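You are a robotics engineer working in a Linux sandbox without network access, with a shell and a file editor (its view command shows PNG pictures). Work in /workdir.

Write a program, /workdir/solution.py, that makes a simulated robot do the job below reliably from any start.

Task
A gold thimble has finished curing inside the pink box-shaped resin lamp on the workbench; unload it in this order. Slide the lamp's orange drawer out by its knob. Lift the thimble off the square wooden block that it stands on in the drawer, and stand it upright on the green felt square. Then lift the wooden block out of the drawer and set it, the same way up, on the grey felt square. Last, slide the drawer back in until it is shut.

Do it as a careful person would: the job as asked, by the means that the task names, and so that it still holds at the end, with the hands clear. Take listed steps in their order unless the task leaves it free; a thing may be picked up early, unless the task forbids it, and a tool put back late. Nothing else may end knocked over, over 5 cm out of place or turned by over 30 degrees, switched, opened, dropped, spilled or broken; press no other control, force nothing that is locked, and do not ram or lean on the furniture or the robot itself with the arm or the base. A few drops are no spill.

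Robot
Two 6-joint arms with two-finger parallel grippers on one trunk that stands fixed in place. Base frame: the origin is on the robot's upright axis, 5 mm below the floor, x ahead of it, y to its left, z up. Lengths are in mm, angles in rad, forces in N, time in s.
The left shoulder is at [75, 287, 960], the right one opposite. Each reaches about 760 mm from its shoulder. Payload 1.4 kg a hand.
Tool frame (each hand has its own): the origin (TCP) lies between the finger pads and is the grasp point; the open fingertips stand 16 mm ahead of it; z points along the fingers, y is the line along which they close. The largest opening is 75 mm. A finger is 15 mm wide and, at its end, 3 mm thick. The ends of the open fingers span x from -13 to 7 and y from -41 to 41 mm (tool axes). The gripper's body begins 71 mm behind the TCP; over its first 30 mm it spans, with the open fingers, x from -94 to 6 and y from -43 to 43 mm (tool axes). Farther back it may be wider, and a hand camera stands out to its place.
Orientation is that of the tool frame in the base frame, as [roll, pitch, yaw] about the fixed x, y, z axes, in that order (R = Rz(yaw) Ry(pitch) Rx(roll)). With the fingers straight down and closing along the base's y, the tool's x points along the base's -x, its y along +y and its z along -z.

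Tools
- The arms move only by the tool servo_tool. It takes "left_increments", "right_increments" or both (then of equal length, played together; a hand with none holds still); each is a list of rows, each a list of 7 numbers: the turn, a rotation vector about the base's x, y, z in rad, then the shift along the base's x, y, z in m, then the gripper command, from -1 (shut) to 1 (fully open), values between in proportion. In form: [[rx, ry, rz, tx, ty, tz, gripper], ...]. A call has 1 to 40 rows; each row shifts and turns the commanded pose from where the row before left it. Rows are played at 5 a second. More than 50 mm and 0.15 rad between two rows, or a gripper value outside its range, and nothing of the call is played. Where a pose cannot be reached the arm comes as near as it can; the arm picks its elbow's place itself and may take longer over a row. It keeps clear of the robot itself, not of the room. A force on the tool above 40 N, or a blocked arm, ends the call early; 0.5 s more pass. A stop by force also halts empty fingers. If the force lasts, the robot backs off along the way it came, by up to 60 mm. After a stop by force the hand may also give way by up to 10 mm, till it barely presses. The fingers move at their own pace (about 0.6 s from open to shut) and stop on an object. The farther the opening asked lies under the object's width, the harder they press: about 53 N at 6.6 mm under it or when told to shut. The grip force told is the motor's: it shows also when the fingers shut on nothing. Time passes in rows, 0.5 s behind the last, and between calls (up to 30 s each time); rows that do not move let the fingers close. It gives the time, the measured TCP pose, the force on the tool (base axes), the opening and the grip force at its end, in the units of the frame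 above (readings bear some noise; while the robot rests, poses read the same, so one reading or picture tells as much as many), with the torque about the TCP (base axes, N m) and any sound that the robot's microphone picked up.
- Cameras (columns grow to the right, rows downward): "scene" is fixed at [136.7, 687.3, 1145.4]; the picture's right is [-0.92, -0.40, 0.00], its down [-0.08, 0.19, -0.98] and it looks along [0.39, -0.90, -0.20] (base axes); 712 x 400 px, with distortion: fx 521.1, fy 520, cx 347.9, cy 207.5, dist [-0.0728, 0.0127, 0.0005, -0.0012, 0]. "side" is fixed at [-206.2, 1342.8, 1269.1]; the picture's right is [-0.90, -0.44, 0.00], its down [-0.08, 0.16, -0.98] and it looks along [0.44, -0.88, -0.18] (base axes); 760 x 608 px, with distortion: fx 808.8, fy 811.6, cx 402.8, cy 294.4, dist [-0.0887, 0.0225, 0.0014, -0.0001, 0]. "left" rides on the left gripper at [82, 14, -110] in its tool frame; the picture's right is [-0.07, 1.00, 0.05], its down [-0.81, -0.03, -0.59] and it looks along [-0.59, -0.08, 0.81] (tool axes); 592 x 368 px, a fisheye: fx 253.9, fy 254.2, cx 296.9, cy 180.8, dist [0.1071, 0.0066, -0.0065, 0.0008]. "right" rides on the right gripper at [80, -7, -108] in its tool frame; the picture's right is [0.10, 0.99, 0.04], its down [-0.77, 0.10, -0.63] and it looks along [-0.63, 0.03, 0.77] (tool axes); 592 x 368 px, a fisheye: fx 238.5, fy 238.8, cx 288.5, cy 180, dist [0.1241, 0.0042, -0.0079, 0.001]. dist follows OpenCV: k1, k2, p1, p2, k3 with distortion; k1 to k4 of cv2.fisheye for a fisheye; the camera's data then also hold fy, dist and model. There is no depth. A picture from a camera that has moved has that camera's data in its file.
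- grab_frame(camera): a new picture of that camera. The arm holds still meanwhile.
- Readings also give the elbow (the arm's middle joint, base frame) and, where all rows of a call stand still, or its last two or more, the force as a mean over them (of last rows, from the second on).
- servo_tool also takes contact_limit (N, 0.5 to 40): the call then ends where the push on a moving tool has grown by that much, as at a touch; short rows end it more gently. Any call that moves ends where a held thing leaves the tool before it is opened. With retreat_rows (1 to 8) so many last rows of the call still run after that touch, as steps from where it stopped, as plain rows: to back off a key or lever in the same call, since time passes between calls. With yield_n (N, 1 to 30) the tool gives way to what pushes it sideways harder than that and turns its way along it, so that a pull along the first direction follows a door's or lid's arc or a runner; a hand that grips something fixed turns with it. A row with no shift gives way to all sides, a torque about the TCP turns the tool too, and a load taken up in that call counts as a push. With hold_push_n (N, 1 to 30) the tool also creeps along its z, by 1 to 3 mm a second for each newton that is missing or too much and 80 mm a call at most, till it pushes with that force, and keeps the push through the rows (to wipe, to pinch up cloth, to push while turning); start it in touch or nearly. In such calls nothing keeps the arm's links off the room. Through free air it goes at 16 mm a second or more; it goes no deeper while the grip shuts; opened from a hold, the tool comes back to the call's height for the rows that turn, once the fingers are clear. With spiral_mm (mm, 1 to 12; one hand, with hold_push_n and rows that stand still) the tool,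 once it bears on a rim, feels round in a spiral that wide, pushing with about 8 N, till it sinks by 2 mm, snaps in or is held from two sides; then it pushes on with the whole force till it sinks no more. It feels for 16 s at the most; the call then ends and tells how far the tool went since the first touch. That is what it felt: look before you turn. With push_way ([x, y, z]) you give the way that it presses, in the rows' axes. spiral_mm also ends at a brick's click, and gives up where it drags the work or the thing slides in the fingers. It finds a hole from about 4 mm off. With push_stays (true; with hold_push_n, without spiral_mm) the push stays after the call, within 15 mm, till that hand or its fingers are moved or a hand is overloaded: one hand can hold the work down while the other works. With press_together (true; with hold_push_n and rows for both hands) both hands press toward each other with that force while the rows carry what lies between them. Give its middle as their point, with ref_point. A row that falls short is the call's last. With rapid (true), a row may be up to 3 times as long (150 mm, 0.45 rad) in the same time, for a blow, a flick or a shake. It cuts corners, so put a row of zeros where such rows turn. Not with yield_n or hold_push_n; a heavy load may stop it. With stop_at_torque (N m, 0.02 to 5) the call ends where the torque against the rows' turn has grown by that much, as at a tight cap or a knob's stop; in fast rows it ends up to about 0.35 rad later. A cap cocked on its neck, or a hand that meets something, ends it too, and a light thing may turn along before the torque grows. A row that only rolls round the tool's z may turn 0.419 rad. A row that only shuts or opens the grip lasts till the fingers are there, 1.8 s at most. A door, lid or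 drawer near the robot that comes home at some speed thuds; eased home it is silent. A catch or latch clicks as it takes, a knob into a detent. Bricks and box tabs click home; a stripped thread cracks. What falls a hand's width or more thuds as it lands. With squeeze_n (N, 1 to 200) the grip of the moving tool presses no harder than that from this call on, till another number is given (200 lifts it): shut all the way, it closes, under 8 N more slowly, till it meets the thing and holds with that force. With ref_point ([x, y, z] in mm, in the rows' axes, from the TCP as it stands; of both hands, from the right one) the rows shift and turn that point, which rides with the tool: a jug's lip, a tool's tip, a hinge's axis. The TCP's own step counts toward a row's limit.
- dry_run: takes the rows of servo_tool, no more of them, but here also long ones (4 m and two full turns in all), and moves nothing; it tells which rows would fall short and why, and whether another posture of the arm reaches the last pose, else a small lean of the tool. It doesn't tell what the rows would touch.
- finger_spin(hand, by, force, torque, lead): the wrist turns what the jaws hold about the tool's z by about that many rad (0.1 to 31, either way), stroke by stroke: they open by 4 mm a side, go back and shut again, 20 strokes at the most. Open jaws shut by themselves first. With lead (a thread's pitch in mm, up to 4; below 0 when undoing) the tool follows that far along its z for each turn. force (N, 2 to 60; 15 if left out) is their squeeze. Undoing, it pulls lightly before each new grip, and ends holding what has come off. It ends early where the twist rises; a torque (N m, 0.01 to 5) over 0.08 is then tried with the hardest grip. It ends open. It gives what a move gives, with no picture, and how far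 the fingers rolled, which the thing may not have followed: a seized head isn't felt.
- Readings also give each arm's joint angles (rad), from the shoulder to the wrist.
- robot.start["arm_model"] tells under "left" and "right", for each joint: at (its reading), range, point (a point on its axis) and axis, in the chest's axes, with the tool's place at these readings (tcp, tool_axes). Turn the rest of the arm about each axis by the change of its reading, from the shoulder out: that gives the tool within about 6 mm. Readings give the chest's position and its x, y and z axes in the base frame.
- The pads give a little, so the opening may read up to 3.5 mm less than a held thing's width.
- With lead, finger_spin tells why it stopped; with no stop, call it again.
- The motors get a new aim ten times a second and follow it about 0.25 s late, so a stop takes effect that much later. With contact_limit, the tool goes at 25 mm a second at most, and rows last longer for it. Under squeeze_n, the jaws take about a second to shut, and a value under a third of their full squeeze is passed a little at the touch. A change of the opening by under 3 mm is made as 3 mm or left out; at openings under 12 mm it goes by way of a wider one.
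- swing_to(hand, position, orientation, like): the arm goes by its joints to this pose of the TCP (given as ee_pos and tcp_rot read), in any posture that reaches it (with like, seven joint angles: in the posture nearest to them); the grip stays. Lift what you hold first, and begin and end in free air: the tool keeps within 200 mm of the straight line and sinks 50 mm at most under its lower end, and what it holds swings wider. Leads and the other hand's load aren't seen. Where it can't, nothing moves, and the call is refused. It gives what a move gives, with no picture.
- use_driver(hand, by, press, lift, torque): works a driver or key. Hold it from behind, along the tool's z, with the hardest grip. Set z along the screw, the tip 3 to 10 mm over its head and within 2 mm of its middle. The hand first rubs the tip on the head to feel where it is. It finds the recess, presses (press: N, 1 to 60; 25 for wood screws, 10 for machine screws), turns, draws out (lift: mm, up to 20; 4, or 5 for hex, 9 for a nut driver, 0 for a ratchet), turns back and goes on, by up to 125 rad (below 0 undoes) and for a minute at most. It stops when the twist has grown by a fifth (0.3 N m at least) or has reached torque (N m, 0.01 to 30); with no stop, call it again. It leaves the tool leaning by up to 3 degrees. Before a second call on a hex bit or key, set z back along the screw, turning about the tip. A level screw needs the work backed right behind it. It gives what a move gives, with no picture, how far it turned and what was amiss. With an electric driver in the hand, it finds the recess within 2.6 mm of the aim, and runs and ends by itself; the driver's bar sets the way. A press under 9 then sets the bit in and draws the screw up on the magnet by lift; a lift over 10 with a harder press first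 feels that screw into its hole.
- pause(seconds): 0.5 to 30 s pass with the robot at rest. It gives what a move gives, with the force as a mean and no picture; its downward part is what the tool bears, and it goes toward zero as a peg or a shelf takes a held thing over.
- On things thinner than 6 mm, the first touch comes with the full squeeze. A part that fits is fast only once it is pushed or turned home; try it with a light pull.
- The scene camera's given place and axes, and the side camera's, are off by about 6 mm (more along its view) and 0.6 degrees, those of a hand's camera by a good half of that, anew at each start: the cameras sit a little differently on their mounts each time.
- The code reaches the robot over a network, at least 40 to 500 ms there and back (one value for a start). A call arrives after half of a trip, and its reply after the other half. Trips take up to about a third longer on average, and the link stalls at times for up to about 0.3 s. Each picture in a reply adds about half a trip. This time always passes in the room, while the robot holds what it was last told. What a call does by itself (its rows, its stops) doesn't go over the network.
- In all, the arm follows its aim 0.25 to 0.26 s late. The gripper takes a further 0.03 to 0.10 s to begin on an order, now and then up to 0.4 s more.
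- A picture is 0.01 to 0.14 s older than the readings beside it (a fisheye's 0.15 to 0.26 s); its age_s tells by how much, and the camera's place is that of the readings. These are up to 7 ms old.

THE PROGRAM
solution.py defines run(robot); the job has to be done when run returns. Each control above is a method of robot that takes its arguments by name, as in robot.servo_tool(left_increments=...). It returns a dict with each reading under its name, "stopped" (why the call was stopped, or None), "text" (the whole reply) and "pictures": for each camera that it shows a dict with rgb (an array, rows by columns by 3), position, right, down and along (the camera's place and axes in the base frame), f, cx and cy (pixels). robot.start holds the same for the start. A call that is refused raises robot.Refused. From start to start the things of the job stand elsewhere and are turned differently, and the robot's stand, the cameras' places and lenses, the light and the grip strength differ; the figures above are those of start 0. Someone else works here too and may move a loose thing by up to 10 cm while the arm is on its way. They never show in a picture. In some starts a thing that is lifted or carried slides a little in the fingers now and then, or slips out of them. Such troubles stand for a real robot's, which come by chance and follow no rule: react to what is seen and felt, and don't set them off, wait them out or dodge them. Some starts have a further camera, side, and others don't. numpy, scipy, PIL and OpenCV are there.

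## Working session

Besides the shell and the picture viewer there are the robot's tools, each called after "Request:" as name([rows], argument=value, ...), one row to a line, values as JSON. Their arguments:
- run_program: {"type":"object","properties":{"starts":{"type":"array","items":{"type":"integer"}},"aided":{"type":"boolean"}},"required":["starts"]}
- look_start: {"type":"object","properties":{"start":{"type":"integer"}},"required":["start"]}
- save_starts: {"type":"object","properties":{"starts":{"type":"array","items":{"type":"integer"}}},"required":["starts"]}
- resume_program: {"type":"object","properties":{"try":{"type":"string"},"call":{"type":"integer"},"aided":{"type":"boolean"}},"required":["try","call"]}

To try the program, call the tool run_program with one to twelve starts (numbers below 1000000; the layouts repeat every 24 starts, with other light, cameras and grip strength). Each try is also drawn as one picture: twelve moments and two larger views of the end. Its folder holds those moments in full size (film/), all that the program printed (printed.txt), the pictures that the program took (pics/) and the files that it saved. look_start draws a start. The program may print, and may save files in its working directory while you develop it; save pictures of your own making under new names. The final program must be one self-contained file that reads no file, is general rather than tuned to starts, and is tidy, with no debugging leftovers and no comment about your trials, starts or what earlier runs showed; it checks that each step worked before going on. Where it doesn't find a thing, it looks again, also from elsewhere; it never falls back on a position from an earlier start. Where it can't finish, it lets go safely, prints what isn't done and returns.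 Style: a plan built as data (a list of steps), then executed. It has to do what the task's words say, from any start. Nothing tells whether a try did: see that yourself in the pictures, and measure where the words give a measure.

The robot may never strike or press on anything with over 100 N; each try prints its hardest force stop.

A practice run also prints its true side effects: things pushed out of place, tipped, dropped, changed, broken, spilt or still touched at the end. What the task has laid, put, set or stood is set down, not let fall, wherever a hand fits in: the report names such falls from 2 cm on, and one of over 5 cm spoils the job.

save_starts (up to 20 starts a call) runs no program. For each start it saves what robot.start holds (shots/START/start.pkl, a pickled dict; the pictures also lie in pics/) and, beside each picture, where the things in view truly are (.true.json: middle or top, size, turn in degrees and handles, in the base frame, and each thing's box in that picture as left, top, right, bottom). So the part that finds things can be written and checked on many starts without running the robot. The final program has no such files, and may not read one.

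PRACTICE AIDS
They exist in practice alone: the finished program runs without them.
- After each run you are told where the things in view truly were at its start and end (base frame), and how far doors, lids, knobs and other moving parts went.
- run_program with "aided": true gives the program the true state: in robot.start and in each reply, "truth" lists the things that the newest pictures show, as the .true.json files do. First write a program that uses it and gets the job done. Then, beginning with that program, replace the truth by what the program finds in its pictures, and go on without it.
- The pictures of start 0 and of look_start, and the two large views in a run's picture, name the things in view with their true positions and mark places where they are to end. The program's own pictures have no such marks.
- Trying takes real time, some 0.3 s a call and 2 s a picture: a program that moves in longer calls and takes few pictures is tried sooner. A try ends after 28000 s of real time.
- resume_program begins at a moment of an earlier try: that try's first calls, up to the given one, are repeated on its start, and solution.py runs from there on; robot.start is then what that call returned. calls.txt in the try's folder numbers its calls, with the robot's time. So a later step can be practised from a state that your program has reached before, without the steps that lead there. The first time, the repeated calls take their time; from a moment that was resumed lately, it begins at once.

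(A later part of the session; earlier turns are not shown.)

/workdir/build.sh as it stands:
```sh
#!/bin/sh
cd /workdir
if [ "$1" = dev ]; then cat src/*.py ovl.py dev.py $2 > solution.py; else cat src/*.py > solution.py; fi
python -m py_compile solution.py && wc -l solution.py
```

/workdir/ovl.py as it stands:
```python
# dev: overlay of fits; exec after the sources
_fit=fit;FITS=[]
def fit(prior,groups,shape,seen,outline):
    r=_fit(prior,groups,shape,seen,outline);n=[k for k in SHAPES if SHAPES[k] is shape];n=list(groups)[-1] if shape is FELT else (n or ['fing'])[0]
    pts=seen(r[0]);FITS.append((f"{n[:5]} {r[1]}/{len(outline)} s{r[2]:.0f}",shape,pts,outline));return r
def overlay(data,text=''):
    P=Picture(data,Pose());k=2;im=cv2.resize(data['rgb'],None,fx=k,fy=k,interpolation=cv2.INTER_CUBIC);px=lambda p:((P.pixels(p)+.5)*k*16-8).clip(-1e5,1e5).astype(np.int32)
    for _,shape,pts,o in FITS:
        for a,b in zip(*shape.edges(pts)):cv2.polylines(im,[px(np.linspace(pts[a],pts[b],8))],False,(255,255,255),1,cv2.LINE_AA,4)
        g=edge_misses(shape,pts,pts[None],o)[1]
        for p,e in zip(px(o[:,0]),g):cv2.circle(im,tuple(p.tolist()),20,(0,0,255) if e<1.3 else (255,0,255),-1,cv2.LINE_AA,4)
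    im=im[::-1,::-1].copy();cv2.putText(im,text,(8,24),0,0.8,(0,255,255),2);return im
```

Request:
run_program(starts=[4821,4812,261], aided=true)

```text
start 4821: the program ran to its end; ended at 313 s after 203 calls; force stops 0; side effects: none; picture: runs/042_start4821/film.png
truly, at the start (base frame, mm): resin lamp tray middle [721.0, -43.0, 887.0], slid to 0.0 (shut 0.0, open 105.0); felt patch middle [424.0, -167.0, 871.0], turned -103.0 degrees; printing block middle [726.0, -43.0, 893.0], turned -95.0 degrees; felt patch middle [549.0, 0.0, 871.0], turned -142.0 degrees; resin pendant middle [453.0, -68.0, 871.0], turned -96.0 degrees; resin pendant middle [445.0, 1.0, 871.0], turned -75.0 degrees; felt flower middle [478.0, 205.0, 870.0], turned -93.0 degrees; wooden tag middle [504.0, 259.0, 870.0], turned -61.0 degrees; chipboard tag middle [411.0, -416.0, 869.0], turned -98.0 degrees; tape cassette middle [503.0, -367.0, 876.0], turned -39.0 degrees; label printer text key middle [672.0, -224.0, 919.0], slid to -0.0 (shut 0.0, open 3.0); label printer print key middle [666.0, -294.0, 919.0], slid to -0.0 (shut 0.0, open 3.0); resin lamp start key middle [712.0, -92.0, 959.0], slid to -0.0 (shut 0.0, open 3.0); glue gun dock power switch middle [671.0, 152.0, 892.0], turned to -10.0 degrees (shut -10.0, open 10.0); rubber stamp middle [607.0, -417.0, 903.0], turned -105.0 degrees
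truly, at the end (base frame, mm): resin lamp tray middle [721.0, -42.0, 887.0], slid to 0.0 (shut 0.0, open 105.0); thimble middle [424.0, -170.0, 885.0], turned -99.0 degrees; felt patch middle [424.0, -167.0, 871.0], turned -103.0 degrees; printing block middle [545.0, 3.0, 885.0], turned -122.0 degrees; felt patch middle [549.0, 0.0, 871.0], turned -142.0 degrees; felt flower middle [478.0, 205.0, 870.0], turned -93.0 degrees; wooden tag middle [504.0, 259.0, 870.0], turned -61.0 degrees; chipboard tag middle [411.0, -416.0, 869.0], turned -98.0 degrees; tape cassette middle [503.0, -367.0, 876.0], turned -39.0 degrees; resin pendant middle [453.0, -68.0, 871.0], turned -96.0 degrees; resin pendant middle [445.0, 1.0, 871.0], turned -75.0 degrees; label printer print key middle [666.0, -294.0, 919.0], slid to -0.0 (shut 0.0, open 3.0); glue gun dock power switch middle [671.0, 152.0, 892.0], turned to -10.0 degrees (shut -10.0, open 10.0); label printer text key middle [672.0, -224.0, 919.0], slid to -0.0 (shut 0.0, open 3.0); rubber stamp middle [607.0, -417.0, 903.0], turned -105.0 degrees; glue gun trigger middle [724.0, 178.0, 967.0], slid to -0.0 (shut 0.0, open 9.0)
truly, parts that move: resin lamp tray slides from 0 (shut) to 105 (open) mm: 0 at the start, 0 to 103.6 on the way, 0 at the end; label printer text key slides from 0 (shut) to 3 (open) mm: -0 at the start, -0 to -0 on the way, -0 at the end; label printer print key slides from 0 (shut) to 3 (open) mm: -0 at the start, -0 to -0 on the way, -0 at the end; resin lamp start key slides from 0 (shut) to 3 (open) mm: -0 at the start, -0 to -0 on the way, -0 at the end; glue gun dock power switch turns from -10 (shut) to 10 (open) degrees: -10 at the start, -10 to -10 on the way, -10 at the end; glue gun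 trigger slides from 0 (shut) to 9 (open) mm: -0 at the start, -0 to -0 on the way, -0 at the end; embosser crank turns from 0 (shut) to 1080 (open) degrees: 0 at the start, 0 to 0 on the way, 0 at the end

start 4812: the program ran to its end; ended at 262 s after 202 calls; force stops 0; side effects: none; picture: runs/042_start4812/film.png
truly, at the start (base frame, mm): resin lamp tray middle [752.0, -35.0, 879.0], slid to 0.0 (shut 0.0, open 105.0); thimble middle [757.0, -35.0, 907.0], turned -88.0 degrees; felt patch middle [559.0, -244.0, 862.0], turned -104.0 degrees; printing block middle [757.0, -35.0, 885.0], turned -88.0 degrees; felt patch middle [589.0, 60.0, 862.0], turned 138.0 degrees; resin pendant middle [475.0, -96.0, 863.0], turned -66.0 degrees; resin pendant middle [471.0, -15.0, 863.0], turned -66.0 degrees; felt flower middle [476.0, 177.0, 862.0], turned -93.0 degrees; tape cassette middle [559.0, -384.0, 868.0], turned -52.0 degrees; wooden tag middle [494.0, 312.0, 862.0], turned -71.0 degrees; chipboard tag middle [489.0, -459.0, 861.0], turned -96.0 degrees; label printer text key middle [723.0, -221.0, 911.0], slid to -0.0 (shut 0.0, open 3.0)
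truly, at the end (base frame, mm): resin lamp tray middle [750.0, -35.0, 879.0], slid to 0.0 (shut 0.0, open 105.0); thimble middle [551.0, -245.0, 875.0], turned -105.0 degrees; felt patch middle [559.0, -244.0, 862.0], turned -104.0 degrees; printing block middle [583.0, 62.0, 877.0], turned -114.0 degrees; felt patch middle [589.0, 60.0, 862.0], turned 139.0 degrees; felt flower middle [476.0, 177.0, 862.0], turned -93.0 degrees; wooden tag middle [494.0, 312.0, 862.0], turned -71.0 degrees; resin pendant middle [475.0, -96.0, 863.0], turned -66.0 degrees; tape cassette middle [559.0, -384.0, 868.0], turned -52.0 degrees; resin pendant middle [471.0, -15.0, 863.0], turned -66.0 degrees; chipboard tag middle [489.0, -459.0, 861.0], turned -96.0 degrees; leather patch middle [459.0, 536.0, 862.0], turned -88.0 degrees; glue gun dock power switch middle [681.0, 152.0, 884.0], turned to -10.0 degrees (shut -10.0, open 10.0); rubber stamp middle [602.0, -470.0, 895.0], turned -144.0 degrees; glue gun trigger middle [730.0, 184.0, 959.0], slid to -0.0 (shut 0.0, open 9.0); label printer text key middle [723.0, -221.0, 911.0], slid to -0.0 (shut 0.0, open 3.0)
truly, parts that move: resin lamp tray slides from 0 (shut) to 105 (open) mm: 0 at the start, 0 to 105 on the way, 0 at the end; label printer text key slides from 0 (shut) to 3 (open) mm: -0 at the start, -0 to -0 on the way, -0 at the end; glue gun dock power switch turns from -10 (shut) to 10 (open) degrees: -10 at the start, -10 to -10 on the way, -10 at the end; glue gun trigger slides from 0 (shut) to 9 (open) mm: -0 at the start, -0 to -0 on the way, -0 at the end; embosser crank turns from 0 (shut) to 1080 (open) degrees: 0 at the start, 0 to 0 on the way, 0 at the end; resin lamp start key slides from 0 (shut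) to 3 (open) mm: -0 at the start, -0 to -0 on the way, -0 at the end; label printer print key slides from 0 (shut) to 3 (open) mm: -0 at the start, -0 to -0 on the way, -0 at the end

start 261: the program ran to its end; ended at 319 s after 206 calls; force stops 0; side effects: none; picture: runs/042_start261/film.png
truly, at the start (base frame, mm): resin lamp tray middle [721.0, -43.0, 887.0], slid to 0.0 (shut 0.0, open 105.0); felt patch middle [424.0, -167.0, 871.0], turned -103.0 degrees; printing block middle [726.0, -43.0, 893.0], turned -95.0 degrees; felt patch middle [549.0, 0.0, 871.0], turned -142.0 degrees; resin pendant middle [453.0, -68.0, 871.0], turned -96.0 degrees; felt flower middle [478.0, 205.0, 870.0], turned -93.0 degrees; resin pendant middle [445.0, 1.0, 871.0], turned -75.0 degrees; wooden tag middle [504.0, 259.0, 870.0], turned -61.0 degrees; chipboard tag middle [411.0, -416.0, 869.0], turned -98.0 degrees; tape cassette middle [503.0, -367.0, 876.0], turned -39.0 degrees; leather patch middle [494.0, 558.0, 870.0], turned -95.0 degrees; label printer text key middle [672.0, -224.0, 919.0], slid to -0.0 (shut 0.0, open 3.0); embosser crank middle [628.0, 537.0, 926.0], turned to 0.0 degrees (shut 0.0, open 1080.0); label printer print key middle [666.0, -294.0, 919.0], slid to -0.0 (shut 0.0, open 3.0); glue gun dock power switch middle [671.0, 152.0, 892.0], turned to -10.0 degrees (shut -10.0, open 10.0); resin lamp start key middle [712.0, -92.0, 959.0], slid to -0.0 (shut 0.0, open 3.0)
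truly, at the end (base frame, mm): resin lamp tray middle [723.0, -40.0, 887.0], slid to 0.0 (shut 0.0, open 105.0); thimble middle [426.0, -169.0, 885.0], turned -99.0 degrees; felt patch middle [424.0, -167.0, 871.0], turned -103.0 degrees; printing block middle [546.0, 5.0, 885.0], turned -122.0 degrees; felt patch middle [549.0, 1.0, 871.0], turned -142.0 degrees; felt flower middle [478.0, 205.0, 870.0], turned -93.0 degrees; wooden tag middle [504.0, 259.0, 870.0], turned -61.0 degrees; chipboard tag middle [411.0, -416.0, 869.0], turned -98.0 degrees; tape cassette middle [503.0, -367.0, 876.0], turned -39.0 degrees; resin pendant middle [453.0, -68.0, 871.0], turned -96.0 degrees; resin pendant middle [445.0, 1.0, 871.0], turned -75.0 degrees; glue gun dock power switch middle [671.0, 152.0, 892.0], turned to -10.0 degrees (shut -10.0, open 10.0); label printer print key middle [666.0, -294.0, 919.0], slid to -0.0 (shut 0.0, open 3.0); label printer text key middle [672.0, -224.0, 919.0], slid to -0.0 (shut 0.0, open 3.0); rubber stamp middle [607.0, -417.0, 903.0], turned -105.0 degrees; glue gun trigger middle [724.0, 178.0, 967.0], slid to -0.0 (shut 0.0, open 9.0)
truly, parts that move: resin lamp tray slides from 0 (shut) to 105 (open) mm: 0 at the start, 0 to 103.5 on the way, 0 at the end; label printer text key slides from 0 (shut) to 3 (open) mm: -0 at the start, -0 to -0 on the way, -0 at the end; embosser crank turns from 0 (shut) to 1080 (open) degrees: 0 at the start, 0 to 0 on the way, 0 at the end; label printer print key slides from 0 (shut) to 3 (open) mm: -0 at the start, -0 to -0 on the way, -0 at the end; glue gun dock power switch turns from -10 (shut) to 10 (open) degrees: -10 at the start, -10 to -10 on the way, -10 at the end; resin lamp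 start key slides from 0 (shut) to 3 (open) mm: -0 at the start, -0 to -0 on the way, -0 at the end; glue gun trigger slides from 0 (shut) to 9 (open) mm: -0 at the start, -0 to -0 on the way, -0 at the end; label printer lid turns from 0 (shut) to 100 (open) degrees: -0 at the start, -0 to -0 on the way, -0 at the end
```

```bash
cd /workdir && ./build.sh && md5sum solution.py && rm -rf src_043 && cp -r src src_043 && for s in 4821 4812 261; do echo == $s $(grep -c "^Done" runs/042_start$s/dev.txt); grep -E "Trouble|Not done|EXC|!!" runs/042_start$s/dev.txt | cut -c1-140; sed -n '/Done: stand the/,/Done: set the block/p' runs/042_start$s/dev.txt | sed -n '/grip/,$p' | grep "go r" | head -3 | cut -c1-50; sed -n '/Done: slide the drawer shut/,$p' runs/042_start$s/dev.txt | grep -o "block [0-9]*/[0-9]*.* B[0-9.]*"; done
```

```text
1471 solution.py
bbc403495728497a25be47a16e440956  solution.py
== 4821 9
  go r t124 [627. -43. 926.] pitch 45 yaw -1 err [
  go r t132 [508.   2. 928.] pitch 41 yaw -2 err [
  go r t134 [522. -10. 912.] pitch 41 yaw -1 err [
block 89/118 s1 B0.69
block 90/117 s0 B0.68
== 4812 9
  go r t101 [646. -38. 935.] pitch 48 yaw 4 err [-
  go r t105 [580.  86. 933.] pitch 48 yaw 20 err [
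  go r t107 [578.  81. 925.] pitch 49 yaw 21 err [
block 49/55 s8 B0.54
block 99/112 s2 B0.65
block 112/114 s2 B0.64
== 261 9
   !! None {'heard': 'thud'}
  go r t128 [623. -43. 930.] pitch 46 yaw -5 err [
  go r t136 [508.   3. 927.] pitch 46 yaw -1 err [
  go r t138 [521.  -9. 912.] pitch 46 yaw -1 err [
block 105/108 s2 B0.65
block 97/110 s3 B0.63
```

Request:
run_program(starts=[7201,7202,7203,7204,7206,7207,7208,7213,7215,7218,7220,7223])

```text
start 7201: the program ran to its end; ended at 178 s after 144 calls; force stops 0; side effects: none; picture: runs/043_start7201/film.png
truly, at the start (base frame, mm): resin lamp tray middle [666.0, 16.0, 878.0], slid to 0.0 (shut 0.0, open 105.0); thimble middle [672.0, 16.0, 908.0], turned -85.0 degrees; felt patch middle [455.0, -229.0, 862.0], turned -167.0 degrees; printing block middle [672.0, 16.0, 884.0], turned -85.0 degrees; felt patch middle [424.0, 137.0, 862.0], turned 164.0 degrees; felt flower middle [370.0, 205.0, 862.0], turned -88.0 degrees; resin pendant middle [388.0, -54.0, 863.0], turned -68.0 degrees; resin pendant middle [402.0, 18.0, 863.0], turned -103.0 degrees; wooden tag middle [426.0, 284.0, 862.0], turned -141.0 degrees; tape cassette middle [490.0, -343.0, 867.0], turned -54.0 degrees; glue gun dock power switch middle [585.0, 200.0, 884.0], turned to -10.0 degrees (shut -10.0, open 10.0); chipboard tag middle [422.0, -433.0, 861.0], turned -96.0 degrees; glue gun trigger middle [633.0, 234.0, 959.0], slid to -0.0 (shut 0.0, open 9.0); label printer text key middle [648.0, -171.0, 911.0], slid to -0.0 (shut 0.0, open 3.0); glue gun dock middle [628.0, 233.0, 879.0], turned -85.0 degrees; glue gun middle [658.0, 236.0, 948.0], turned -85.0 degrees
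truly, at the end (base frame, mm): resin lamp tray middle [666.0, 16.0, 878.0], slid to 0.0 (shut 0.0, open 105.0); thimble middle [460.0, -232.0, 876.0], turned -103.0 degrees; felt patch middle [456.0, -230.0, 862.0], turned -166.0 degrees; printing block middle [426.0, 137.0, 877.0], turned -113.0 degrees; felt patch middle [424.0, 137.0, 862.0], turned 164.0 degrees; felt flower middle [370.0, 205.0, 862.0], turned -88.0 degrees; wooden tag middle [426.0, 284.0, 862.0], turned -141.0 degrees; tape cassette middle [490.0, -343.0, 867.0], turned -54.0 degrees; resin pendant middle [388.0, -54.0, 863.0], turned -68.0 degrees; glue gun dock power switch middle [585.0, 200.0, 884.0], turned to -10.0 degrees (shut -10.0, open 10.0); glue gun trigger middle [633.0, 234.0, 959.0], slid to -0.0 (shut 0.0, open 9.0); chipboard tag middle [422.0, -433.0, 861.0], turned -96.0 degrees; resin pendant middle [402.0, 18.0, 863.0], turned -103.0 degrees; glue gun middle [658.0, 236.0, 948.0], turned -85.0 degrees; rubber stamp middle [527.0, -439.0, 894.0], turned -108.0 degrees; glue gun dock middle [628.0, 233.0, 879.0], turned -85.0 degrees
truly, parts that move: resin lamp tray slides from 0 (shut) to 105 (open) mm: 0 at the start, 0 to 101.8 on the way, 0 at the end; glue gun dock power switch turns from -10 (shut) to 10 (open) degrees: -10 at the start, -10 to -10 on the way, -10 at the end; glue gun trigger slides from 0 (shut) to 9 (open) mm: -0 at the start, -0 to -0 on the way, -0 at the end; label printer text key slides from 0 (shut) to 3 (open) mm: -0 at the start, -0 to -0 on the way, -0 at the end; label printer print key slides from 0 (shut) to 3 (open) mm: -0 at the start, -0 to -0 on the way, -0 at the end; resin lamp start key slides from 0 (shut) to 3 (open) mm: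 -0 at the start, -0 to -0 on the way, -0 at the end; embosser crank turns from 0 (shut) to 1080 (open) degrees: 0 at the start, 0 to 0 on the way, 0 at the end; embosser roller turns from 0 (shut) to 360 (open) degrees: 0 at the start, 0 to 0 on the way, 0 at the end
Done: find the lamp and the felts
Done: slide the drawer out
Done: stand the thimble on the green felt
Done: set the block on the grey felt
Done: see that the block does not overhang its felt
Done: slide the drawer shut
Done: see that the thimble still stands on its felt
Done: see that the block is still on its felt
Done: see that the block is the same way up

start 7202: the program ran to its end; ended at 192 s after 144 calls; force stops 0; side effects: none; picture: runs/043_start7202/film.png
truly, at the start (base frame, mm): resin lamp tray middle [669.0, -110.0, 876.0], slid to 0.0 (shut 0.0, open 105.0); thimble middle [674.0, -111.0, 904.0], turned -95.0 degrees; felt patch middle [383.0, -257.0, 859.0], turned 39.0 degrees; printing block middle [674.0, -111.0, 882.0], turned -95.0 degrees; felt patch middle [520.0, 7.0, 859.0], turned 144.0 degrees; resin pendant middle [395.0, -140.0, 860.0], turned -41.0 degrees; felt flower middle [421.0, 135.0, 859.0], turned -96.0 degrees; resin pendant middle [392.0, -57.0, 860.0], turned -66.0 degrees; wooden tag middle [462.0, 216.0, 859.0], turned -62.0 degrees; tape cassette middle [460.0, -375.0, 865.0], turned -143.0 degrees; chipboard tag middle [353.0, -472.0, 858.0], turned -93.0 degrees; glue gun dock power switch middle [621.0, 85.0, 881.0], turned to -10.0 degrees (shut -10.0, open 10.0); label printer text key middle [619.0, -292.0, 908.0], slid to -0.0 (shut 0.0, open 3.0); resin lamp start key middle [660.0, -160.0, 948.0], slid to -0.0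 (shut 0.0, open 3.0); label printer print key middle [613.0, -361.0, 908.0], slid to -0.0 (shut 0.0, open 3.0); glue gun trigger middle [673.0, 110.0, 956.0], slid to -0.0 (shut 0.0, open 9.0)
truly, at the end (base frame, mm): resin lamp tray middle [670.0, -109.0, 876.0], slid to 0.0 (shut 0.0, open 105.0); thimble middle [385.0, -257.0, 873.0], turned -109.0 degrees; felt patch middle [383.0, -257.0, 859.0], turned 39.0 degrees; printing block middle [521.0, 18.0, 874.0], turned -29.0 degrees; felt patch middle [520.0, 7.0, 859.0], turned 144.0 degrees; wooden tag middle [462.0, 216.0, 859.0], turned -62.0 degrees; felt flower middle [421.0, 135.0, 859.0], turned -96.0 degrees; resin pendant middle [395.0, -140.0, 860.0], turned -41.0 degrees; tape cassette middle [460.0, -375.0, 865.0], turned -143.0 degrees; resin pendant middle [392.0, -57.0, 860.0], turned -66.0 degrees; chipboard tag middle [353.0, -472.0, 858.0], turned -93.0 degrees; label printer text key middle [619.0, -292.0, 908.0], slid to -0.0 (shut 0.0, open 3.0); label printer print key middle [613.0, -361.0, 908.0], slid to -0.0 (shut 0.0, open 3.0); glue gun dock power switch middle [621.0, 85.0, 881.0], turned to -10.0 degrees (shut -10.0, open 10.0); glue gun trigger middle [673.0, 110.0, 956.0], slid to -0.0 (shut 0.0, open 9.0); leather patch middle [445.0, 491.0, 859.0], turned -95.0 degrees
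truly, parts that move: resin lamp tray slides from 0 (shut) to 105 (open) mm: 0 at the start, 0 to 104.2 on the way, 0 at the end; glue gun dock power switch turns from -10 (shut) to 10 (open) degrees: -10 at the start, -10 to -10 on the way, -10 at the end; label printer text key slides from 0 (shut) to 3 (open) mm: -0 at the start, -0 to -0 on the way, -0 at the end; resin lamp start key slides from 0 (shut) to 3 (open) mm: -0 at the start, -0 to -0 on the way, -0 at the end; label printer print key slides from 0 (shut) to 3 (open) mm: -0 at the start, -0 to -0 on the way, -0 at the end; glue gun trigger slides from 0 (shut) to 9 (open) mm: -0 at the start, -0 to -0 on the way, -0 at the end; embosser crank turns from 0 (shut) to 1080 (open) degrees: 0 at the start, 0 to 0 on the way, 0 at the end
Done: find the lamp and the felts
Done: slide the drawer out
Done: stand the thimble on the green felt
Done: set the block on the grey felt
Done: see that the block does not overhang its felt
Done: slide the drawer shut
Done: see that the thimble still stands on its felt
Done: see that the block is still on its felt
Done: see that the block is the same way up

start 7203: the program ran to its end; ended at 236 s after 146 calls; force stops 0; side effects: none; picture: runs/043_start7203/film.png
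truly, at the start (base frame, mm): resin lamp tray middle [701.0, -37.0, 881.0], slid to 0.0 (shut 0.0, open 105.0); thimble middle [706.0, -37.0, 909.0], turned -89.0 degrees; felt patch middle [412.0, -173.0, 865.0], turned 43.0 degrees; printing block middle [706.0, -37.0, 887.0], turned -89.0 degrees; felt patch middle [502.0, 70.0, 865.0], turned 30.0 degrees; resin pendant middle [436.0, -85.0, 866.0], turned -89.0 degrees; resin pendant middle [416.0, -18.0, 866.0], turned -76.0 degrees; felt flower middle [421.0, 168.0, 865.0], turned -90.0 degrees; wooden tag middle [438.0, 241.0, 865.0], turned -92.0 degrees; tape cassette middle [513.0, -321.0, 870.0], turned -72.0 degrees; label printer text key middle [669.0, -223.0, 914.0], slid to -0.0 (shut 0.0, open 3.0); glue gun dock power switch middle [632.0, 152.0, 887.0], turned to -10.0 degrees (shut -10.0, open 10.0); resin lamp start key middle [697.0, -87.0, 954.0], slid to -0.0 (shut 0.0, open 3.0); label printer print key middle [671.0, -293.0, 914.0], slid to -0.0 (shut 0.0, open 3.0); chipboard tag middle [489.0, -495.0, 864.0], turned -87.0 degrees; glue gun trigger middle [682.0, 183.0, 962.0], slid to -0.0 (shut 0.0, open 9.0)
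truly, at the end (base frame, mm): resin lamp tray middle [700.0, -37.0, 881.0], slid to 0.0 (shut 0.0, open 105.0); thimble middle [412.0, -174.0, 878.0], turned -94.0 degrees; felt patch middle [412.0, -173.0, 865.0], turned 43.0 degrees; printing block middle [500.0, 70.0, 880.0], turned -53.0 degrees; felt patch middle [502.0, 70.0, 865.0], turned 30.0 degrees; wooden tag middle [438.0, 241.0, 865.0], turned -92.0 degrees; felt flower middle [421.0, 168.0, 865.0], turned -90.0 degrees; tape cassette middle [513.0, -321.0, 870.0], turned -72.0 degrees; resin pendant middle [436.0, -85.0, 866.0], turned -89.0 degrees; resin pendant middle [416.0, -18.0, 866.0], turned -76.0 degrees; glue gun dock power switch middle [632.0, 152.0, 887.0], turned to -10.0 degrees (shut -10.0, open 10.0); glue gun trigger middle [682.0, 183.0, 962.0], slid to -0.0 (shut 0.0, open 9.0); label printer text key middle [669.0, -223.0, 914.0], slid to -0.0 (shut 0.0, open 3.0); chipboard tag middle [489.0, -495.0, 864.0], turned -87.0 degrees; label printer print key middle [671.0, -293.0, 914.0], slid to -0.0 (shut 0.0, open 3.0); glue gun middle [707.0, 183.0, 951.0], turned -89.0 degrees
truly, parts that move: resin lamp tray slides from 0 (shut) to 105 (open) mm: 0 at the start, 0 to 103.2 on the way, 0 at the end; label printer text key slides from 0 (shut) to 3 (open) mm: -0 at the start, -0 to -0 on the way, -0 at the end; glue gun dock power switch turns from -10 (shut) to 10 (open) degrees: -10 at the start, -10 to -10 on the way, -10 at the end; resin lamp start key slides from 0 (shut) to 3 (open) mm: -0 at the start, -0 to -0 on the way, -0 at the end; label printer print key slides from 0 (shut) to 3 (open) mm: -0 at the start, -0 to -0 on the way, -0 at the end; glue gun trigger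 slides from 0 (shut) to 9 (open) mm: -0 at the start, -0 to -0 on the way, -0 at the end; embosser crank turns from 0 (shut) to 1080 (open) degrees: 0 at the start, 0 to 0 on the way, 0 at the end; embosser roller turns from 0 (shut) to 360 (open) degrees: 0 at the start, 0 to 0 on the way, 0 at the end
Done: find the lamp and the felts
Done: slide the drawer out
Done: stand the thimble on the green felt
Done: set the block on the grey felt
Done: see that the block does not overhang its felt
Done: slide the drawer shut
Done: see that the thimble still stands on its felt
Done: see that the block is still on its felt
Done: see that the block is the same way up

start 7204: the program ran to its end; ended at 194 s after 146 calls; force stops 0; side effects: none; picture: runs/043_start7204/film.png
truly, at the start (base frame, mm): resin lamp tray middle [692.0, -113.0, 876.0], slid to 0.0 (shut 0.0, open 105.0); felt patch middle [446.0, -286.0, 860.0], turned 74.0 degrees; printing block middle [698.0, -113.0, 882.0], turned -96.0 degrees; felt patch middle [536.0, 5.0, 860.0], turned -12.0 degrees; wooden tag middle [444.0, 252.0, 859.0], turned -66.0 degrees; resin pendant middle [405.0, -127.0, 860.0], turned -72.0 degrees; felt flower middle [436.0, 127.0, 859.0], turned -92.0 degrees; resin pendant middle [414.0, -58.0, 860.0], turned -124.0 degrees; tape cassette middle [436.0, -430.0, 865.0], turned -106.0 degrees; leather patch middle [482.0, 493.0, 859.0], turned -96.0 degrees; chipboard tag middle [410.0, -510.0, 858.0], turned -100.0 degrees; label printer text key middle [638.0, -293.0, 909.0], slid to -0.0 (shut 0.0, open 3.0); label printer print key middle [631.0, -363.0, 909.0], slid to -0.0 (shut 0.0, open 3.0); embosser crank middle [616.0, 469.0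, 915.0], turned to 0.0 degrees (shut 0.0, open 1080.0); leather patch middle [492.0, 583.0, 859.0], turned -96.0 degrees; rubber stamp middle [501.0, -544.0, 892.0], turned -69.0 degrees
truly, at the end (base frame, mm): resin lamp tray middle [691.0, -112.0, 876.0], slid to 0.0 (shut 0.0, open 105.0); thimble middle [446.0, -287.0, 874.0], turned -111.0 degrees; felt patch middle [446.0, -286.0, 860.0], turned 74.0 degrees; printing block middle [540.0, 17.0, 875.0], turned -29.0 degrees; felt patch middle [536.0, 5.0, 860.0], turned -12.0 degrees; wooden tag middle [444.0, 252.0, 859.0], turned -66.0 degrees; resin pendant middle [405.0, -127.0, 860.0], turned -72.0 degrees; felt flower middle [436.0, 127.0, 859.0], turned -92.0 degrees; resin pendant middle [414.0, -58.0, 860.0], turned -124.0 degrees; tape cassette middle [436.0, -430.0, 865.0], turned -106.0 degrees; label printer text key middle [638.0, -293.0, 909.0], slid to -0.0 (shut 0.0, open 3.0); label printer print key middle [631.0, -363.0, 909.0], slid to -0.0 (shut 0.0, open 3.0); resin lamp start key middle [682.0, -161.0, 949.0], slid to -0.0 (shut 0.0, open 3.0); leather patch middle [482.0, 493.0, 859.0], turned -96.0 degrees; chipboard tag middle [410.0, -510.0, 858.0], turned -100.0 degrees; embosser crank middle [616.0, 469.0, 915.0], turned to 0.0 degrees (shut 0.0, open 1080.0)
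truly, parts that move: resin lamp tray slides from 0 (shut) to 105 (open) mm: 0 at the start, 0 to 105 on the way, 0 at the end; label printer text key slides from 0 (shut) to 3 (open) mm: -0 at the start, -0 to -0 on the way, -0 at the end; label printer print key slides from 0 (shut) to 3 (open) mm: -0 at the start, -0 to -0 on the way, -0 at the end; embosser crank turns from 0 (shut) to 1080 (open) degrees: 0 at the start, 0 to 0 on the way, 0 at the end; glue gun dock power switch turns from -10 (shut) to 10 (open) degrees: -10 at the start, -10 to -10 on the way, -10 at the end; glue gun trigger slides from 0 (shut) to 9 (open) mm: -0 at the start, -0 to -0 on the way, -0 at the end; resin lamp start key slides from 0 (shut) to 3 (open) mm: -0 at the start, -0 to -0 on the way, -0 at the end; label printer lid turns from 0 (shut) to 100 (open) degrees: -0 at the start, -0 to -0 on the way, -0 at the end
Done: find the lamp and the felts
Done: slide the drawer out
Done: stand the thimble on the green felt
Done: set the block on the grey felt
Done: see that the block does not overhang its felt
Done: slide the drawer shut
Done: see that the thimble still stands on its felt
Done: see that the block is still on its felt
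Done: see that the block is the same way up

start 7206: the program ran to its end; ended at 204 s after 141 calls; force stops 0; side effects: none; picture: runs/043_start7206/film.png
truly, at the start (base frame, mm): resin lamp tray middle [706.0, 33.0, 869.0], slid to 0.0 (shut 0.0, open 105.0); thimble middle [711.0, 33.0, 899.0], turned -87.0 degrees; felt patch middle [431.0, -229.0, 853.0], turned -12.0 degrees; printing block middle [711.0, 33.0, 875.0], turned -87.0 degrees; felt patch middle [522.0, 219.0, 853.0], turned -90.0 degrees; resin pendant middle [423.0, -29.0, 854.0], turned -76.0 degrees; resin pendant middle [419.0, 41.0, 854.0], turned -94.0 degrees; felt flower middle [409.0, 246.0, 853.0], turned -83.0 degrees; wooden tag middle [394.0, 387.0, 853.0], turned -140.0 degrees; chipboard tag middle [499.0, -408.0, 852.0], turned -120.0 degrees; tape cassette middle [600.0, -305.0, 858.0], turned -105.0 degrees; label printer text key middle [682.0, -154.0, 902.0], slid to -0.0 (shut 0.0, open 3.0); glue gun dock power switch middle [631.0, 219.0, 875.0], turned to -10.0 degrees (shut -10.0, open 10.0); label printer print key middle [685.0, -224.0, 902.0], slid to -0.0 (shut 0.0, open 3.0); resin lamp start key middle [704.0, -17.0, 942.0], slid to -0.0 (shut 0.0, open 3.0); rubber stamp middle [572.0, -436.0, 885.0], turned -102.0 degrees
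truly, at the end (base frame, mm): resin lamp tray middle [706.0, 33.0, 869.0], slid to 0.0 (shut 0.0, open 105.0); thimble middle [432.0, -231.0, 867.0], turned -105.0 degrees; felt patch middle [432.0, -229.0, 853.0], turned -12.0 degrees; printing block middle [522.0, 220.0, 868.0], turned -99.0 degrees; felt patch middle [522.0, 219.0, 853.0], turned -90.0 degrees; felt flower middle [409.0, 246.0, 853.0], turned -83.0 degrees; wooden tag middle [394.0, 387.0, 853.0], turned -140.0 degrees; resin pendant middle [419.0, 41.0, 854.0], turned -94.0 degrees; chipboard tag middle [499.0, -408.0, 852.0], turned -120.0 degrees; resin pendant middle [423.0, -29.0, 854.0], turned -76.0 degrees; glue gun dock power switch middle [631.0, 219.0, 875.0], turned to -10.0 degrees (shut -10.0, open 10.0); tape cassette middle [600.0, -305.0, 858.0], turned -105.0 degrees; glue gun trigger middle [679.0, 252.0, 950.0], slid to -0.0 (shut 0.0, open 9.0); rubber stamp middle [572.0, -436.0, 885.0], turned -102.0 degrees; label printer print key middle [685.0, -224.0, 902.0], slid to -0.0 (shut 0.0, open 3.0); glue gun middle [704.0, 253.0, 939.0], turned -87.0 degrees
truly, parts that move: resin lamp tray slides from 0 (shut) to 105 (open) mm: 0 at the start, 0 to 104.7 on the way, 0 at the end; label printer text key slides from 0 (shut) to 3 (open) mm: -0 at the start, -0 to -0 on the way, -0 at the end; glue gun dock power switch turns from -10 (shut) to 10 (open) degrees: -10 at the start, -10 to -10 on the way, -10 at the end; label printer print key slides from 0 (shut) to 3 (open) mm: -0 at the start, -0 to -0 on the way, -0 at the end; resin lamp start key slides from 0 (shut) to 3 (open) mm: -0 at the start, -0 to -0 on the way, -0 at the end; glue gun trigger slides from 0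 (shut) to 9 (open) mm: -0 at the start, -0 to -0 on the way, -0 at the end; embosser crank turns from 0 (shut) to 1080 (open) degrees: 0 at the start, 0 to 0 on the way, 0 at the end; embosser roller turns from 0 (shut) to 360 (open) degrees: 0 at the start, 0 to 0 on the way, 0 at the end
Done: find the lamp and the felts
Done: slide the drawer out
Done: stand the thimble on the green felt
Done: set the block on the grey felt
Done: see that the block does not overhang its felt
Done: slide the drawer shut
Done: see that the thimble still stands on its felt
Done: see that the block is still on its felt
Done: see that the block is the same way up

start 7207: the program ran to its end; ended at 217 s after 146 calls; force stops 0; side effects: none; picture: runs/043_start7207/film.png
truly, at the start (base frame, mm): resin lamp tray middle [724.0, 45.0, 873.0], slid to 0.0 (shut 0.0, open 105.0); felt patch middle [451.0, -162.0, 857.0], turned -108.0 degrees; printing block middle [730.0, 45.0, 879.0], turned -89.0 degrees; felt patch middle [508.0, 184.0, 857.0], turned 177.0 degrees; felt flower middle [443.0, 260.0, 856.0], turned -88.0 degrees; resin pendant middle [447.0, 65.0, 857.0], turned -125.0 degrees; wooden tag middle [429.0, 304.0, 856.0], turned -83.0 degrees; resin pendant middle [460.0, -3.0, 857.0], turned -137.0 degrees; chipboard tag middle [463.0, -413.0, 855.0], turned -100.0 degrees; tape cassette middle [587.0, -283.0, 862.0], turned -115.0 degrees; label printer text key middle [692.0, -141.0, 905.0], slid to -0.0 (shut 0.0, open 3.0); glue gun dock power switch middle [657.0, 234.0, 878.0], turned to -10.0 degrees (shut -10.0, open 10.0); label printer print key middle [693.0, -211.0, 905.0], slid to -0.0 (shut 0.0, open 3.0); rubber stamp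 middle [573.0, -428.0, 889.0], turned -141.0 degrees; glue gun trigger middle [707.0, 264.0, 953.0], slid to -0.0 (shut 0.0, open 9.0); resin lamp start key middle [721.0, -6.0, 945.0], slid to -0.0 (shut 0.0, open 3.0)
truly, at the end (base frame, mm): resin lamp tray middle [724.0, 45.0, 873.0], slid to 0.2 (shut 0.0, open 105.0); thimble middle [449.0, -161.0, 871.0], turned -102.0 degrees; felt patch middle [451.0, -162.0, 857.0], turned -108.0 degrees; printing block middle [509.0, 186.0, 871.0], turned -104.0 degrees; felt patch middle [508.0, 184.0, 857.0], turned 177.0 degrees; felt flower middle [443.0, 260.0, 856.0], turned -88.0 degrees; wooden tag middle [429.0, 304.0, 856.0], turned -83.0 degrees; resin pendant middle [447.0, 65.0, 857.0], turned -125.0 degrees; chipboard tag middle [463.0, -413.0, 855.0], turned -100.0 degrees; tape cassette middle [587.0, -283.0, 862.0], turned -115.0 degrees; resin pendant middle [460.0, -3.0, 857.0], turned -137.0 degrees; rubber stamp middle [573.0, -428.0, 889.0], turned -141.0 degrees; glue gun dock power switch middle [657.0, 234.0, 878.0], turned to -10.0 degrees (shut -10.0, open 10.0); glue gun trigger middle [707.0, 264.0, 953.0], slid to -0.0 (shut 0.0, open 9.0); label printer print key middle [693.0, -211.0, 905.0], slid to -0.0 (shut 0.0, open 3.0); label printer text key middle [692.0, -141.0, 905.0], slid to -0.0 (shut 0.0, open 3.0)
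truly, parts that move: resin lamp tray slides from 0 (shut) to 105 (open) mm: 0 at the start, 0 to 102.8 on the way, 0.2 at the end; label printer text key slides from 0 (shut) to 3 (open) mm: -0 at the start, -0 to -0 on the way, -0 at the end; glue gun dock power switch turns from -10 (shut) to 10 (open) degrees: -10 at the start, -10 to -10 on the way, -10 at the end; label printer print key slides from 0 (shut) to 3 (open) mm: -0 at the start, -0 to -0 on the way, -0 at the end; glue gun trigger slides from 0 (shut) to 9 (open) mm: -0 at the start, -0 to -0 on the way, -0 at the end; resin lamp start key slides from 0 (shut) to 3 (open) mm: -0 at the start, -0 to -0 on the way, -0 at the end; embosser crank turns from 0 (shut) to 1080 (open) degrees: 0 at the start, 0 to 0 on the way, 0 at the end
Done: find the lamp and the felts
Done: slide the drawer out
Done: stand the thimble on the green felt
Done: set the block on the grey felt
Done: see that the block does not overhang its felt
Done: slide the drawer shut
Done: see that the thimble still stands on its felt
Done: see that the block is still on its felt
Done: see that the block is the same way up

start 7208: the program ran to its end; ended at 181 s after 141 calls; force stops 0; side effects: none; picture: runs/043_start7208/film.png
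truly, at the start (base frame, mm): resin lamp tray middle [715.0, 20.0, 885.0], slid to 0.0 (shut 0.0, open 105.0); felt patch middle [472.0, -150.0, 869.0], turned 79.0 degrees; printing block middle [721.0, 20.0, 891.0], turned -84.0 degrees; felt patch middle [510.0, 247.0, 869.0], turned -102.0 degrees; felt flower middle [414.0, 205.0, 869.0], turned -85.0 degrees; resin pendant middle [448.0, -44.0, 870.0], turned -30.0 degrees; resin pendant middle [432.0, 21.0, 870.0], turned -111.0 degrees; wooden tag middle [410.0, 363.0, 869.0], turned -86.0 degrees; chipboard tag middle [493.0, -400.0, 868.0], turned -26.0 degrees; glue gun dock power switch middle [631.0, 202.0, 891.0], turned to -10.0 degrees (shut -10.0, open 10.0); tape cassette middle [571.0, -368.0, 874.0], turned -116.0 degrees
truly, at the end (base frame, mm): resin lamp tray middle [715.0, 21.0, 885.0], slid to 0.0 (shut 0.0, open 105.0); thimble middle [475.0, -150.0, 884.0], turned -93.0 degrees; felt patch middle [472.0, -149.0, 869.0], turned 78.0 degrees; printing block middle [511.0, 248.0, 884.0], turned -96.0 degrees; felt patch middle [510.0, 247.0, 869.0], turned -102.0 degrees; felt flower middle [414.0, 205.0, 869.0], turned -85.0 degrees; wooden tag middle [410.0, 363.0, 869.0], turned -86.0 degrees; chipboard tag middle [493.0, -400.0, 868.0], turned -26.0 degrees; resin pendant middle [448.0, -44.0, 870.0], turned -30.0 degrees; resin pendant middle [432.0, 21.0, 870.0], turned -111.0 degrees; tape cassette middle [571.0, -368.0, 874.0], turned -116.0 degrees; glue gun dock power switch middle [631.0, 202.0, 891.0], turned to -10.0 degrees (shut -10.0, open 10.0); glue gun trigger middle [678.0, 237.0, 966.0], slid to -0.0 (shut 0.0, open 9.0); glue gun middle [702.0, 240.0, 955.0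], turned -84.0 degrees; glue gun dock middle [673.0, 237.0, 886.0], turned -84.0 degrees; label printer print key middle [708.0, -237.0, 918.0], slid to -0.0 (shut 0.0, open 3.0)
truly, parts that move: resin lamp tray slides from 0 (shut) to 105 (open) mm: 0 at the start, 0 to 101.7 on the way, 0 at the end; glue gun dock power switch turns from -10 (shut) to 10 (open) degrees: -10 at the start, -10 to -10 on the way, -10 at the end; glue gun trigger slides from 0 (shut) to 9 (open) mm: -0 at the start, -0 to -0 on the way, -0 at the end; embosser crank turns from 0 (shut) to 1080 (open) degrees: 0 at the start, 0 to 0 on the way, 0 at the end; embosser roller turns from 0 (shut) to 360 (open) degrees: 0 at the start, 0 to 0 on the way, 0 at the end; label printer print key slides from 0 (shut) to 3 (open) mm: -0 at the start, -0 to -0 on the way, -0 at the end; label printer text key slides from 0 (shut) to 3 (open) mm: -0 at the start, -0 to -0 on the way, -0 at the end; resin lamp start key slides from 0 (shut) to 3 (open) mm: -0 at the start, -0 to -0 on the way, -0 at the end
Done: find the lamp and the felts
Done: slide the drawer out
Done: stand the thimble on the green felt
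Done: set the block on the grey felt
Done: see that the block does not overhang its felt
Done: slide the drawer shut
Done: see that the thimble still stands on its felt
Done: see that the block is still on its felt
Done: see that the block is the same way up

start 7213: the program ran to its end; ended at 210 s after 142 calls; force stops 0; side effects: none; picture: runs/043_start7213/film.png
truly, at the start (base frame, mm): resin lamp tray middle [671.0, 57.0, 871.0], slid to 0.0 (shut 0.0, open 105.0); felt patch middle [407.0, -197.0, 854.0], turned -136.0 degrees; printing block middle [677.0, 57.0, 877.0], turned -88.0 degrees; felt patch middle [486.0, 258.0, 854.0], turned 105.0 degrees; resin pendant middle [387.0, 72.0, 855.0], turned -67.0 degrees; felt flower middle [380.0, 271.0, 854.0], turned -92.0 degrees; resin pendant middle [394.0, -5.0, 855.0], turned -135.0 degrees; wooden tag middle [414.0, 359.0, 854.0], turned -95.0 degrees; glue gun dock power switch middle [601.0, 245.0, 876.0], turned to -10.0 degrees (shut -10.0, open 10.0); tape cassette middle [520.0, -250.0, 860.0], turned -109.0 degrees; glue gun trigger middle [650.0, 276.0, 951.0], slid to -0.0 (shut 0.0, open 9.0); chipboard tag middle [441.0, -375.0, 853.0], turned -64.0 degrees; resin lamp start key middle [669.0, 7.0, 943.0], slid to -0.0 (shut 0.0, open 3.0); glue gun dock middle [645.0, 276.0, 872.0], turned -88.0 degrees; glue gun middle [675.0, 277.0, 941.0], turned -88.0 degrees; label printer text key middle [643.0, -129.0, 903.0], slid to -0.0 (shut 0.0, open 3.0)
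truly, at the end (base frame, mm): resin lamp tray middle [671.0, 57.0, 871.0], slid to 0.0 (shut 0.0, open 105.0); thimble middle [409.0, -194.0, 869.0], turned -99.0 degrees; felt patch middle [407.0, -197.0, 854.0], turned -136.0 degrees; printing block middle [488.0, 258.0, 869.0], turned -96.0 degrees; felt patch middle [486.0, 258.0, 854.0], turned 105.0 degrees; felt flower middle [380.0, 271.0, 854.0], turned -92.0 degrees; wooden tag middle [414.0, 359.0, 854.0], turned -95.0 degrees; tape cassette middle [520.0, -250.0, 860.0], turned -109.0 degrees; chipboard tag middle [441.0, -375.0, 853.0], turned -64.0 degrees; resin pendant middle [387.0, 72.0, 855.0], turned -67.0 degrees; glue gun dock power switch middle [601.0, 245.0, 876.0], turned to -10.0 degrees (shut -10.0, open 10.0); glue gun trigger middle [650.0, 276.0, 951.0], slid to -0.0 (shut 0.0, open 9.0); rubber stamp middle [593.0, -334.0, 887.0], turned -78.0 degrees; resin pendant middle [394.0, -5.0, 855.0], turned -135.0 degrees; glue gun middle [675.0, 277.0, 941.0], turned -88.0 degrees; label printer print key middle [645.0, -199.0, 903.0], slid to -0.0 (shut 0.0, open 3.0)
truly, parts that move: resin lamp tray slides from 0 (shut) to 105 (open) mm: 0 at the start, 0 to 102.8 on the way, 0 at the end; glue gun dock power switch turns from -10 (shut) to 10 (open) degrees: -10 at the start, -10 to -10 on the way, -10 at the end; glue gun trigger slides from 0 (shut) to 9 (open) mm: -0 at the start, -0 to -0 on the way, -0 at the end; resin lamp start key slides from 0 (shut) to 3 (open) mm: -0 at the start, -0 to -0 on the way, -0 at the end; label printer text key slides from 0 (shut) to 3 (open) mm: -0 at the start, -0 to -0 on the way, -0 at the end; label printer print key slides from 0 (shut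) to 3 (open) mm: -0 at the start, -0 to -0 on the way, -0 at the end; embosser crank turns from 0 (shut) to 1080 (open) degrees: 0 at the start, 0 to 0 on the way, 0 at the end
Done: find the lamp and the felts
Done: slide the drawer out
Done: stand the thimble on the green felt
Done: set the block on the grey felt
Done: see that the block does not overhang its felt
Done: slide the drawer shut
Done: see that the thimble still stands on its felt
Done: see that the block is still on its felt
Done: see that the block is the same way up

start 7215: the program ran to its end; ended at 197 s after 145 calls; force stops 0; side effects: none; picture: runs/043_start7215/film.png
truly, at the start (base frame, mm): resin lamp tray middle [724.0, -68.0, 881.0], slid to 0.0 (shut 0.0, open 105.0); thimble middle [729.0, -68.0, 910.0], turned -94.0 degrees; felt patch middle [452.0, -193.0, 865.0], turned -10.0 degrees; printing block middle [729.0, -68.0, 887.0], turned -94.0 degrees; felt patch middle [463.0, 72.0, 865.0], turned 73.0 degrees; resin pendant middle [441.0, -93.0, 866.0], turned -107.0 degrees; resin pendant middle [448.0, -21.0, 866.0], turned -66.0 degrees; felt flower middle [472.0, 179.0, 865.0], turned -96.0 degrees; tape cassette middle [480.0, -360.0, 870.0], turned -135.0 degrees; chipboard tag middle [427.0, -442.0, 864.0], turned -88.0 degrees; wooden tag middle [524.0, 259.0, 865.0], turned -108.0 degrees; label printer text key middle [676.0, -250.0, 914.0], slid to -0.0 (shut 0.0, open 3.0); label printer print key middle [671.0, -320.0, 914.0], slid to -0.0 (shut 0.0, open 3.0); glue gun dock power switch middle [673.0, 126.0, 887.0], turned to -10.0 degrees (shut -10.0, open 10.0); resin lamp start key middle [716.0, -117.0, 954.0], slid to -0.0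 (shut 0.0, open 3.0)
truly, at the end (base frame, mm): resin lamp tray middle [723.0, -67.0, 881.0], slid to 0.0 (shut 0.0, open 105.0); thimble middle [453.0, -195.0, 879.0], turned -100.0 degrees; felt patch middle [452.0, -193.0, 865.0], turned -10.0 degrees; printing block middle [464.0, 73.0, 880.0], turned -51.0 degrees; felt patch middle [463.0, 72.0, 865.0], turned 73.0 degrees; felt flower middle [472.0, 179.0, 865.0], turned -96.0 degrees; wooden tag middle [524.0, 259.0, 865.0], turned -108.0 degrees; tape cassette middle [480.0, -360.0, 870.0], turned -135.0 degrees; resin pendant middle [441.0, -93.0, 866.0], turned -107.0 degrees; chipboard tag middle [427.0, -442.0, 864.0], turned -88.0 degrees; resin pendant middle [448.0, -21.0, 866.0], turned -66.0 degrees; label printer text key middle [676.0, -250.0, 914.0], slid to -0.0 (shut 0.0, open 3.0); label printer print key middle [671.0, -320.0, 914.0], slid to -0.0 (shut 0.0, open 3.0); glue gun dock power switch middle [673.0, 126.0, 887.0], turned to -10.0 degrees (shut -10.0, open 10.0); rubber stamp middle [605.0, -453.0, 897.0], turned -112.0 degrees; glue gun trigger middle [726.0, 153.0, 962.0], slid to -0.0 (shut 0.0, open 9.0)
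truly, parts that move: resin lamp tray slides from 0 (shut) to 105 (open) mm: 0 at the start, 0 to 104.4 on the way, 0 at the end; label printer text key slides from 0 (shut) to 3 (open) mm: -0 at the start, -0 to -0 on the way, -0 at the end; label printer print key slides from 0 (shut) to 3 (open) mm: -0 at the start, -0 to -0 on the way, -0 at the end; glue gun dock power switch turns from -10 (shut) to 10 (open) degrees: -10 at the start, -10 to -10 on the way, -10 at the end; resin lamp start key slides from 0 (shut) to 3 (open) mm: -0 at the start, -0 to -0 on the way, -0 at the end; glue gun trigger slides from 0 (shut) to 9 (open) mm: -0 at the start, -0 to -0 on the way, -0 at the end; embosser crank turns from 0 (shut) to 1080 (open) degrees: 0 at the start, 0 to 0 on the way, 0 at the end
Done: find the lamp and the felts
Done: slide the drawer out
Done: stand the thimble on the green felt
Done: set the block on the grey felt
Done: see that the block does not overhang its felt
Done: slide the drawer shut
Done: see that the thimble still stands on its felt
Done: see that the block is still on its felt
Done: see that the block is the same way up

start 7218: the program ran to its end; ended at 239 s after 151 calls; force stops 0; side effects: none; picture: runs/043_start7218/film.png
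truly, at the start (base frame, mm): resin lamp tray middle [704.0, 10.0, 880.0], slid to 0.0 (shut 0.0, open 105.0); felt patch middle [479.0, -119.0, 864.0], turned 141.0 degrees; printing block middle [710.0, 9.0, 886.0], turned -92.0 degrees; felt patch middle [524.0, 218.0, 864.0], turned 160.0 degrees; resin pendant middle [420.0, -26.0, 865.0], turned -151.0 degrees; resin pendant middle [417.0, 40.0, 865.0], turned -45.0 degrees; felt flower middle [432.0, 236.0, 864.0], turned -90.0 degrees; tape cassette middle [517.0, -286.0, 869.0], turned -54.0 degrees; chipboard tag middle [451.0, -378.0, 863.0], turned -113.0 degrees; wooden tag middle [456.0, 383.0, 864.0], turned -150.0 degrees; label printer text key middle [663.0, -174.0, 913.0], slid to -0.0 (shut 0.0, open 3.0); label printer print key middle [661.0, -244.0, 913.0], slid to -0.0 (shut 0.0, open 3.0); rubber stamp middle [526.0, -458.0, 896.0], turned -70.0 degrees; resin lamp start key middle [698.0, -40.0, 953.0], slid to -0.0 (shut 0.0, open 3.0); glue gun dock power switch middle [646.0, 202.0, 886.0], turned to -10.0 degrees (shut -10.0, open 10.0); label printer middle [699.0, -210.0, 887.0], turned -92.0 degrees
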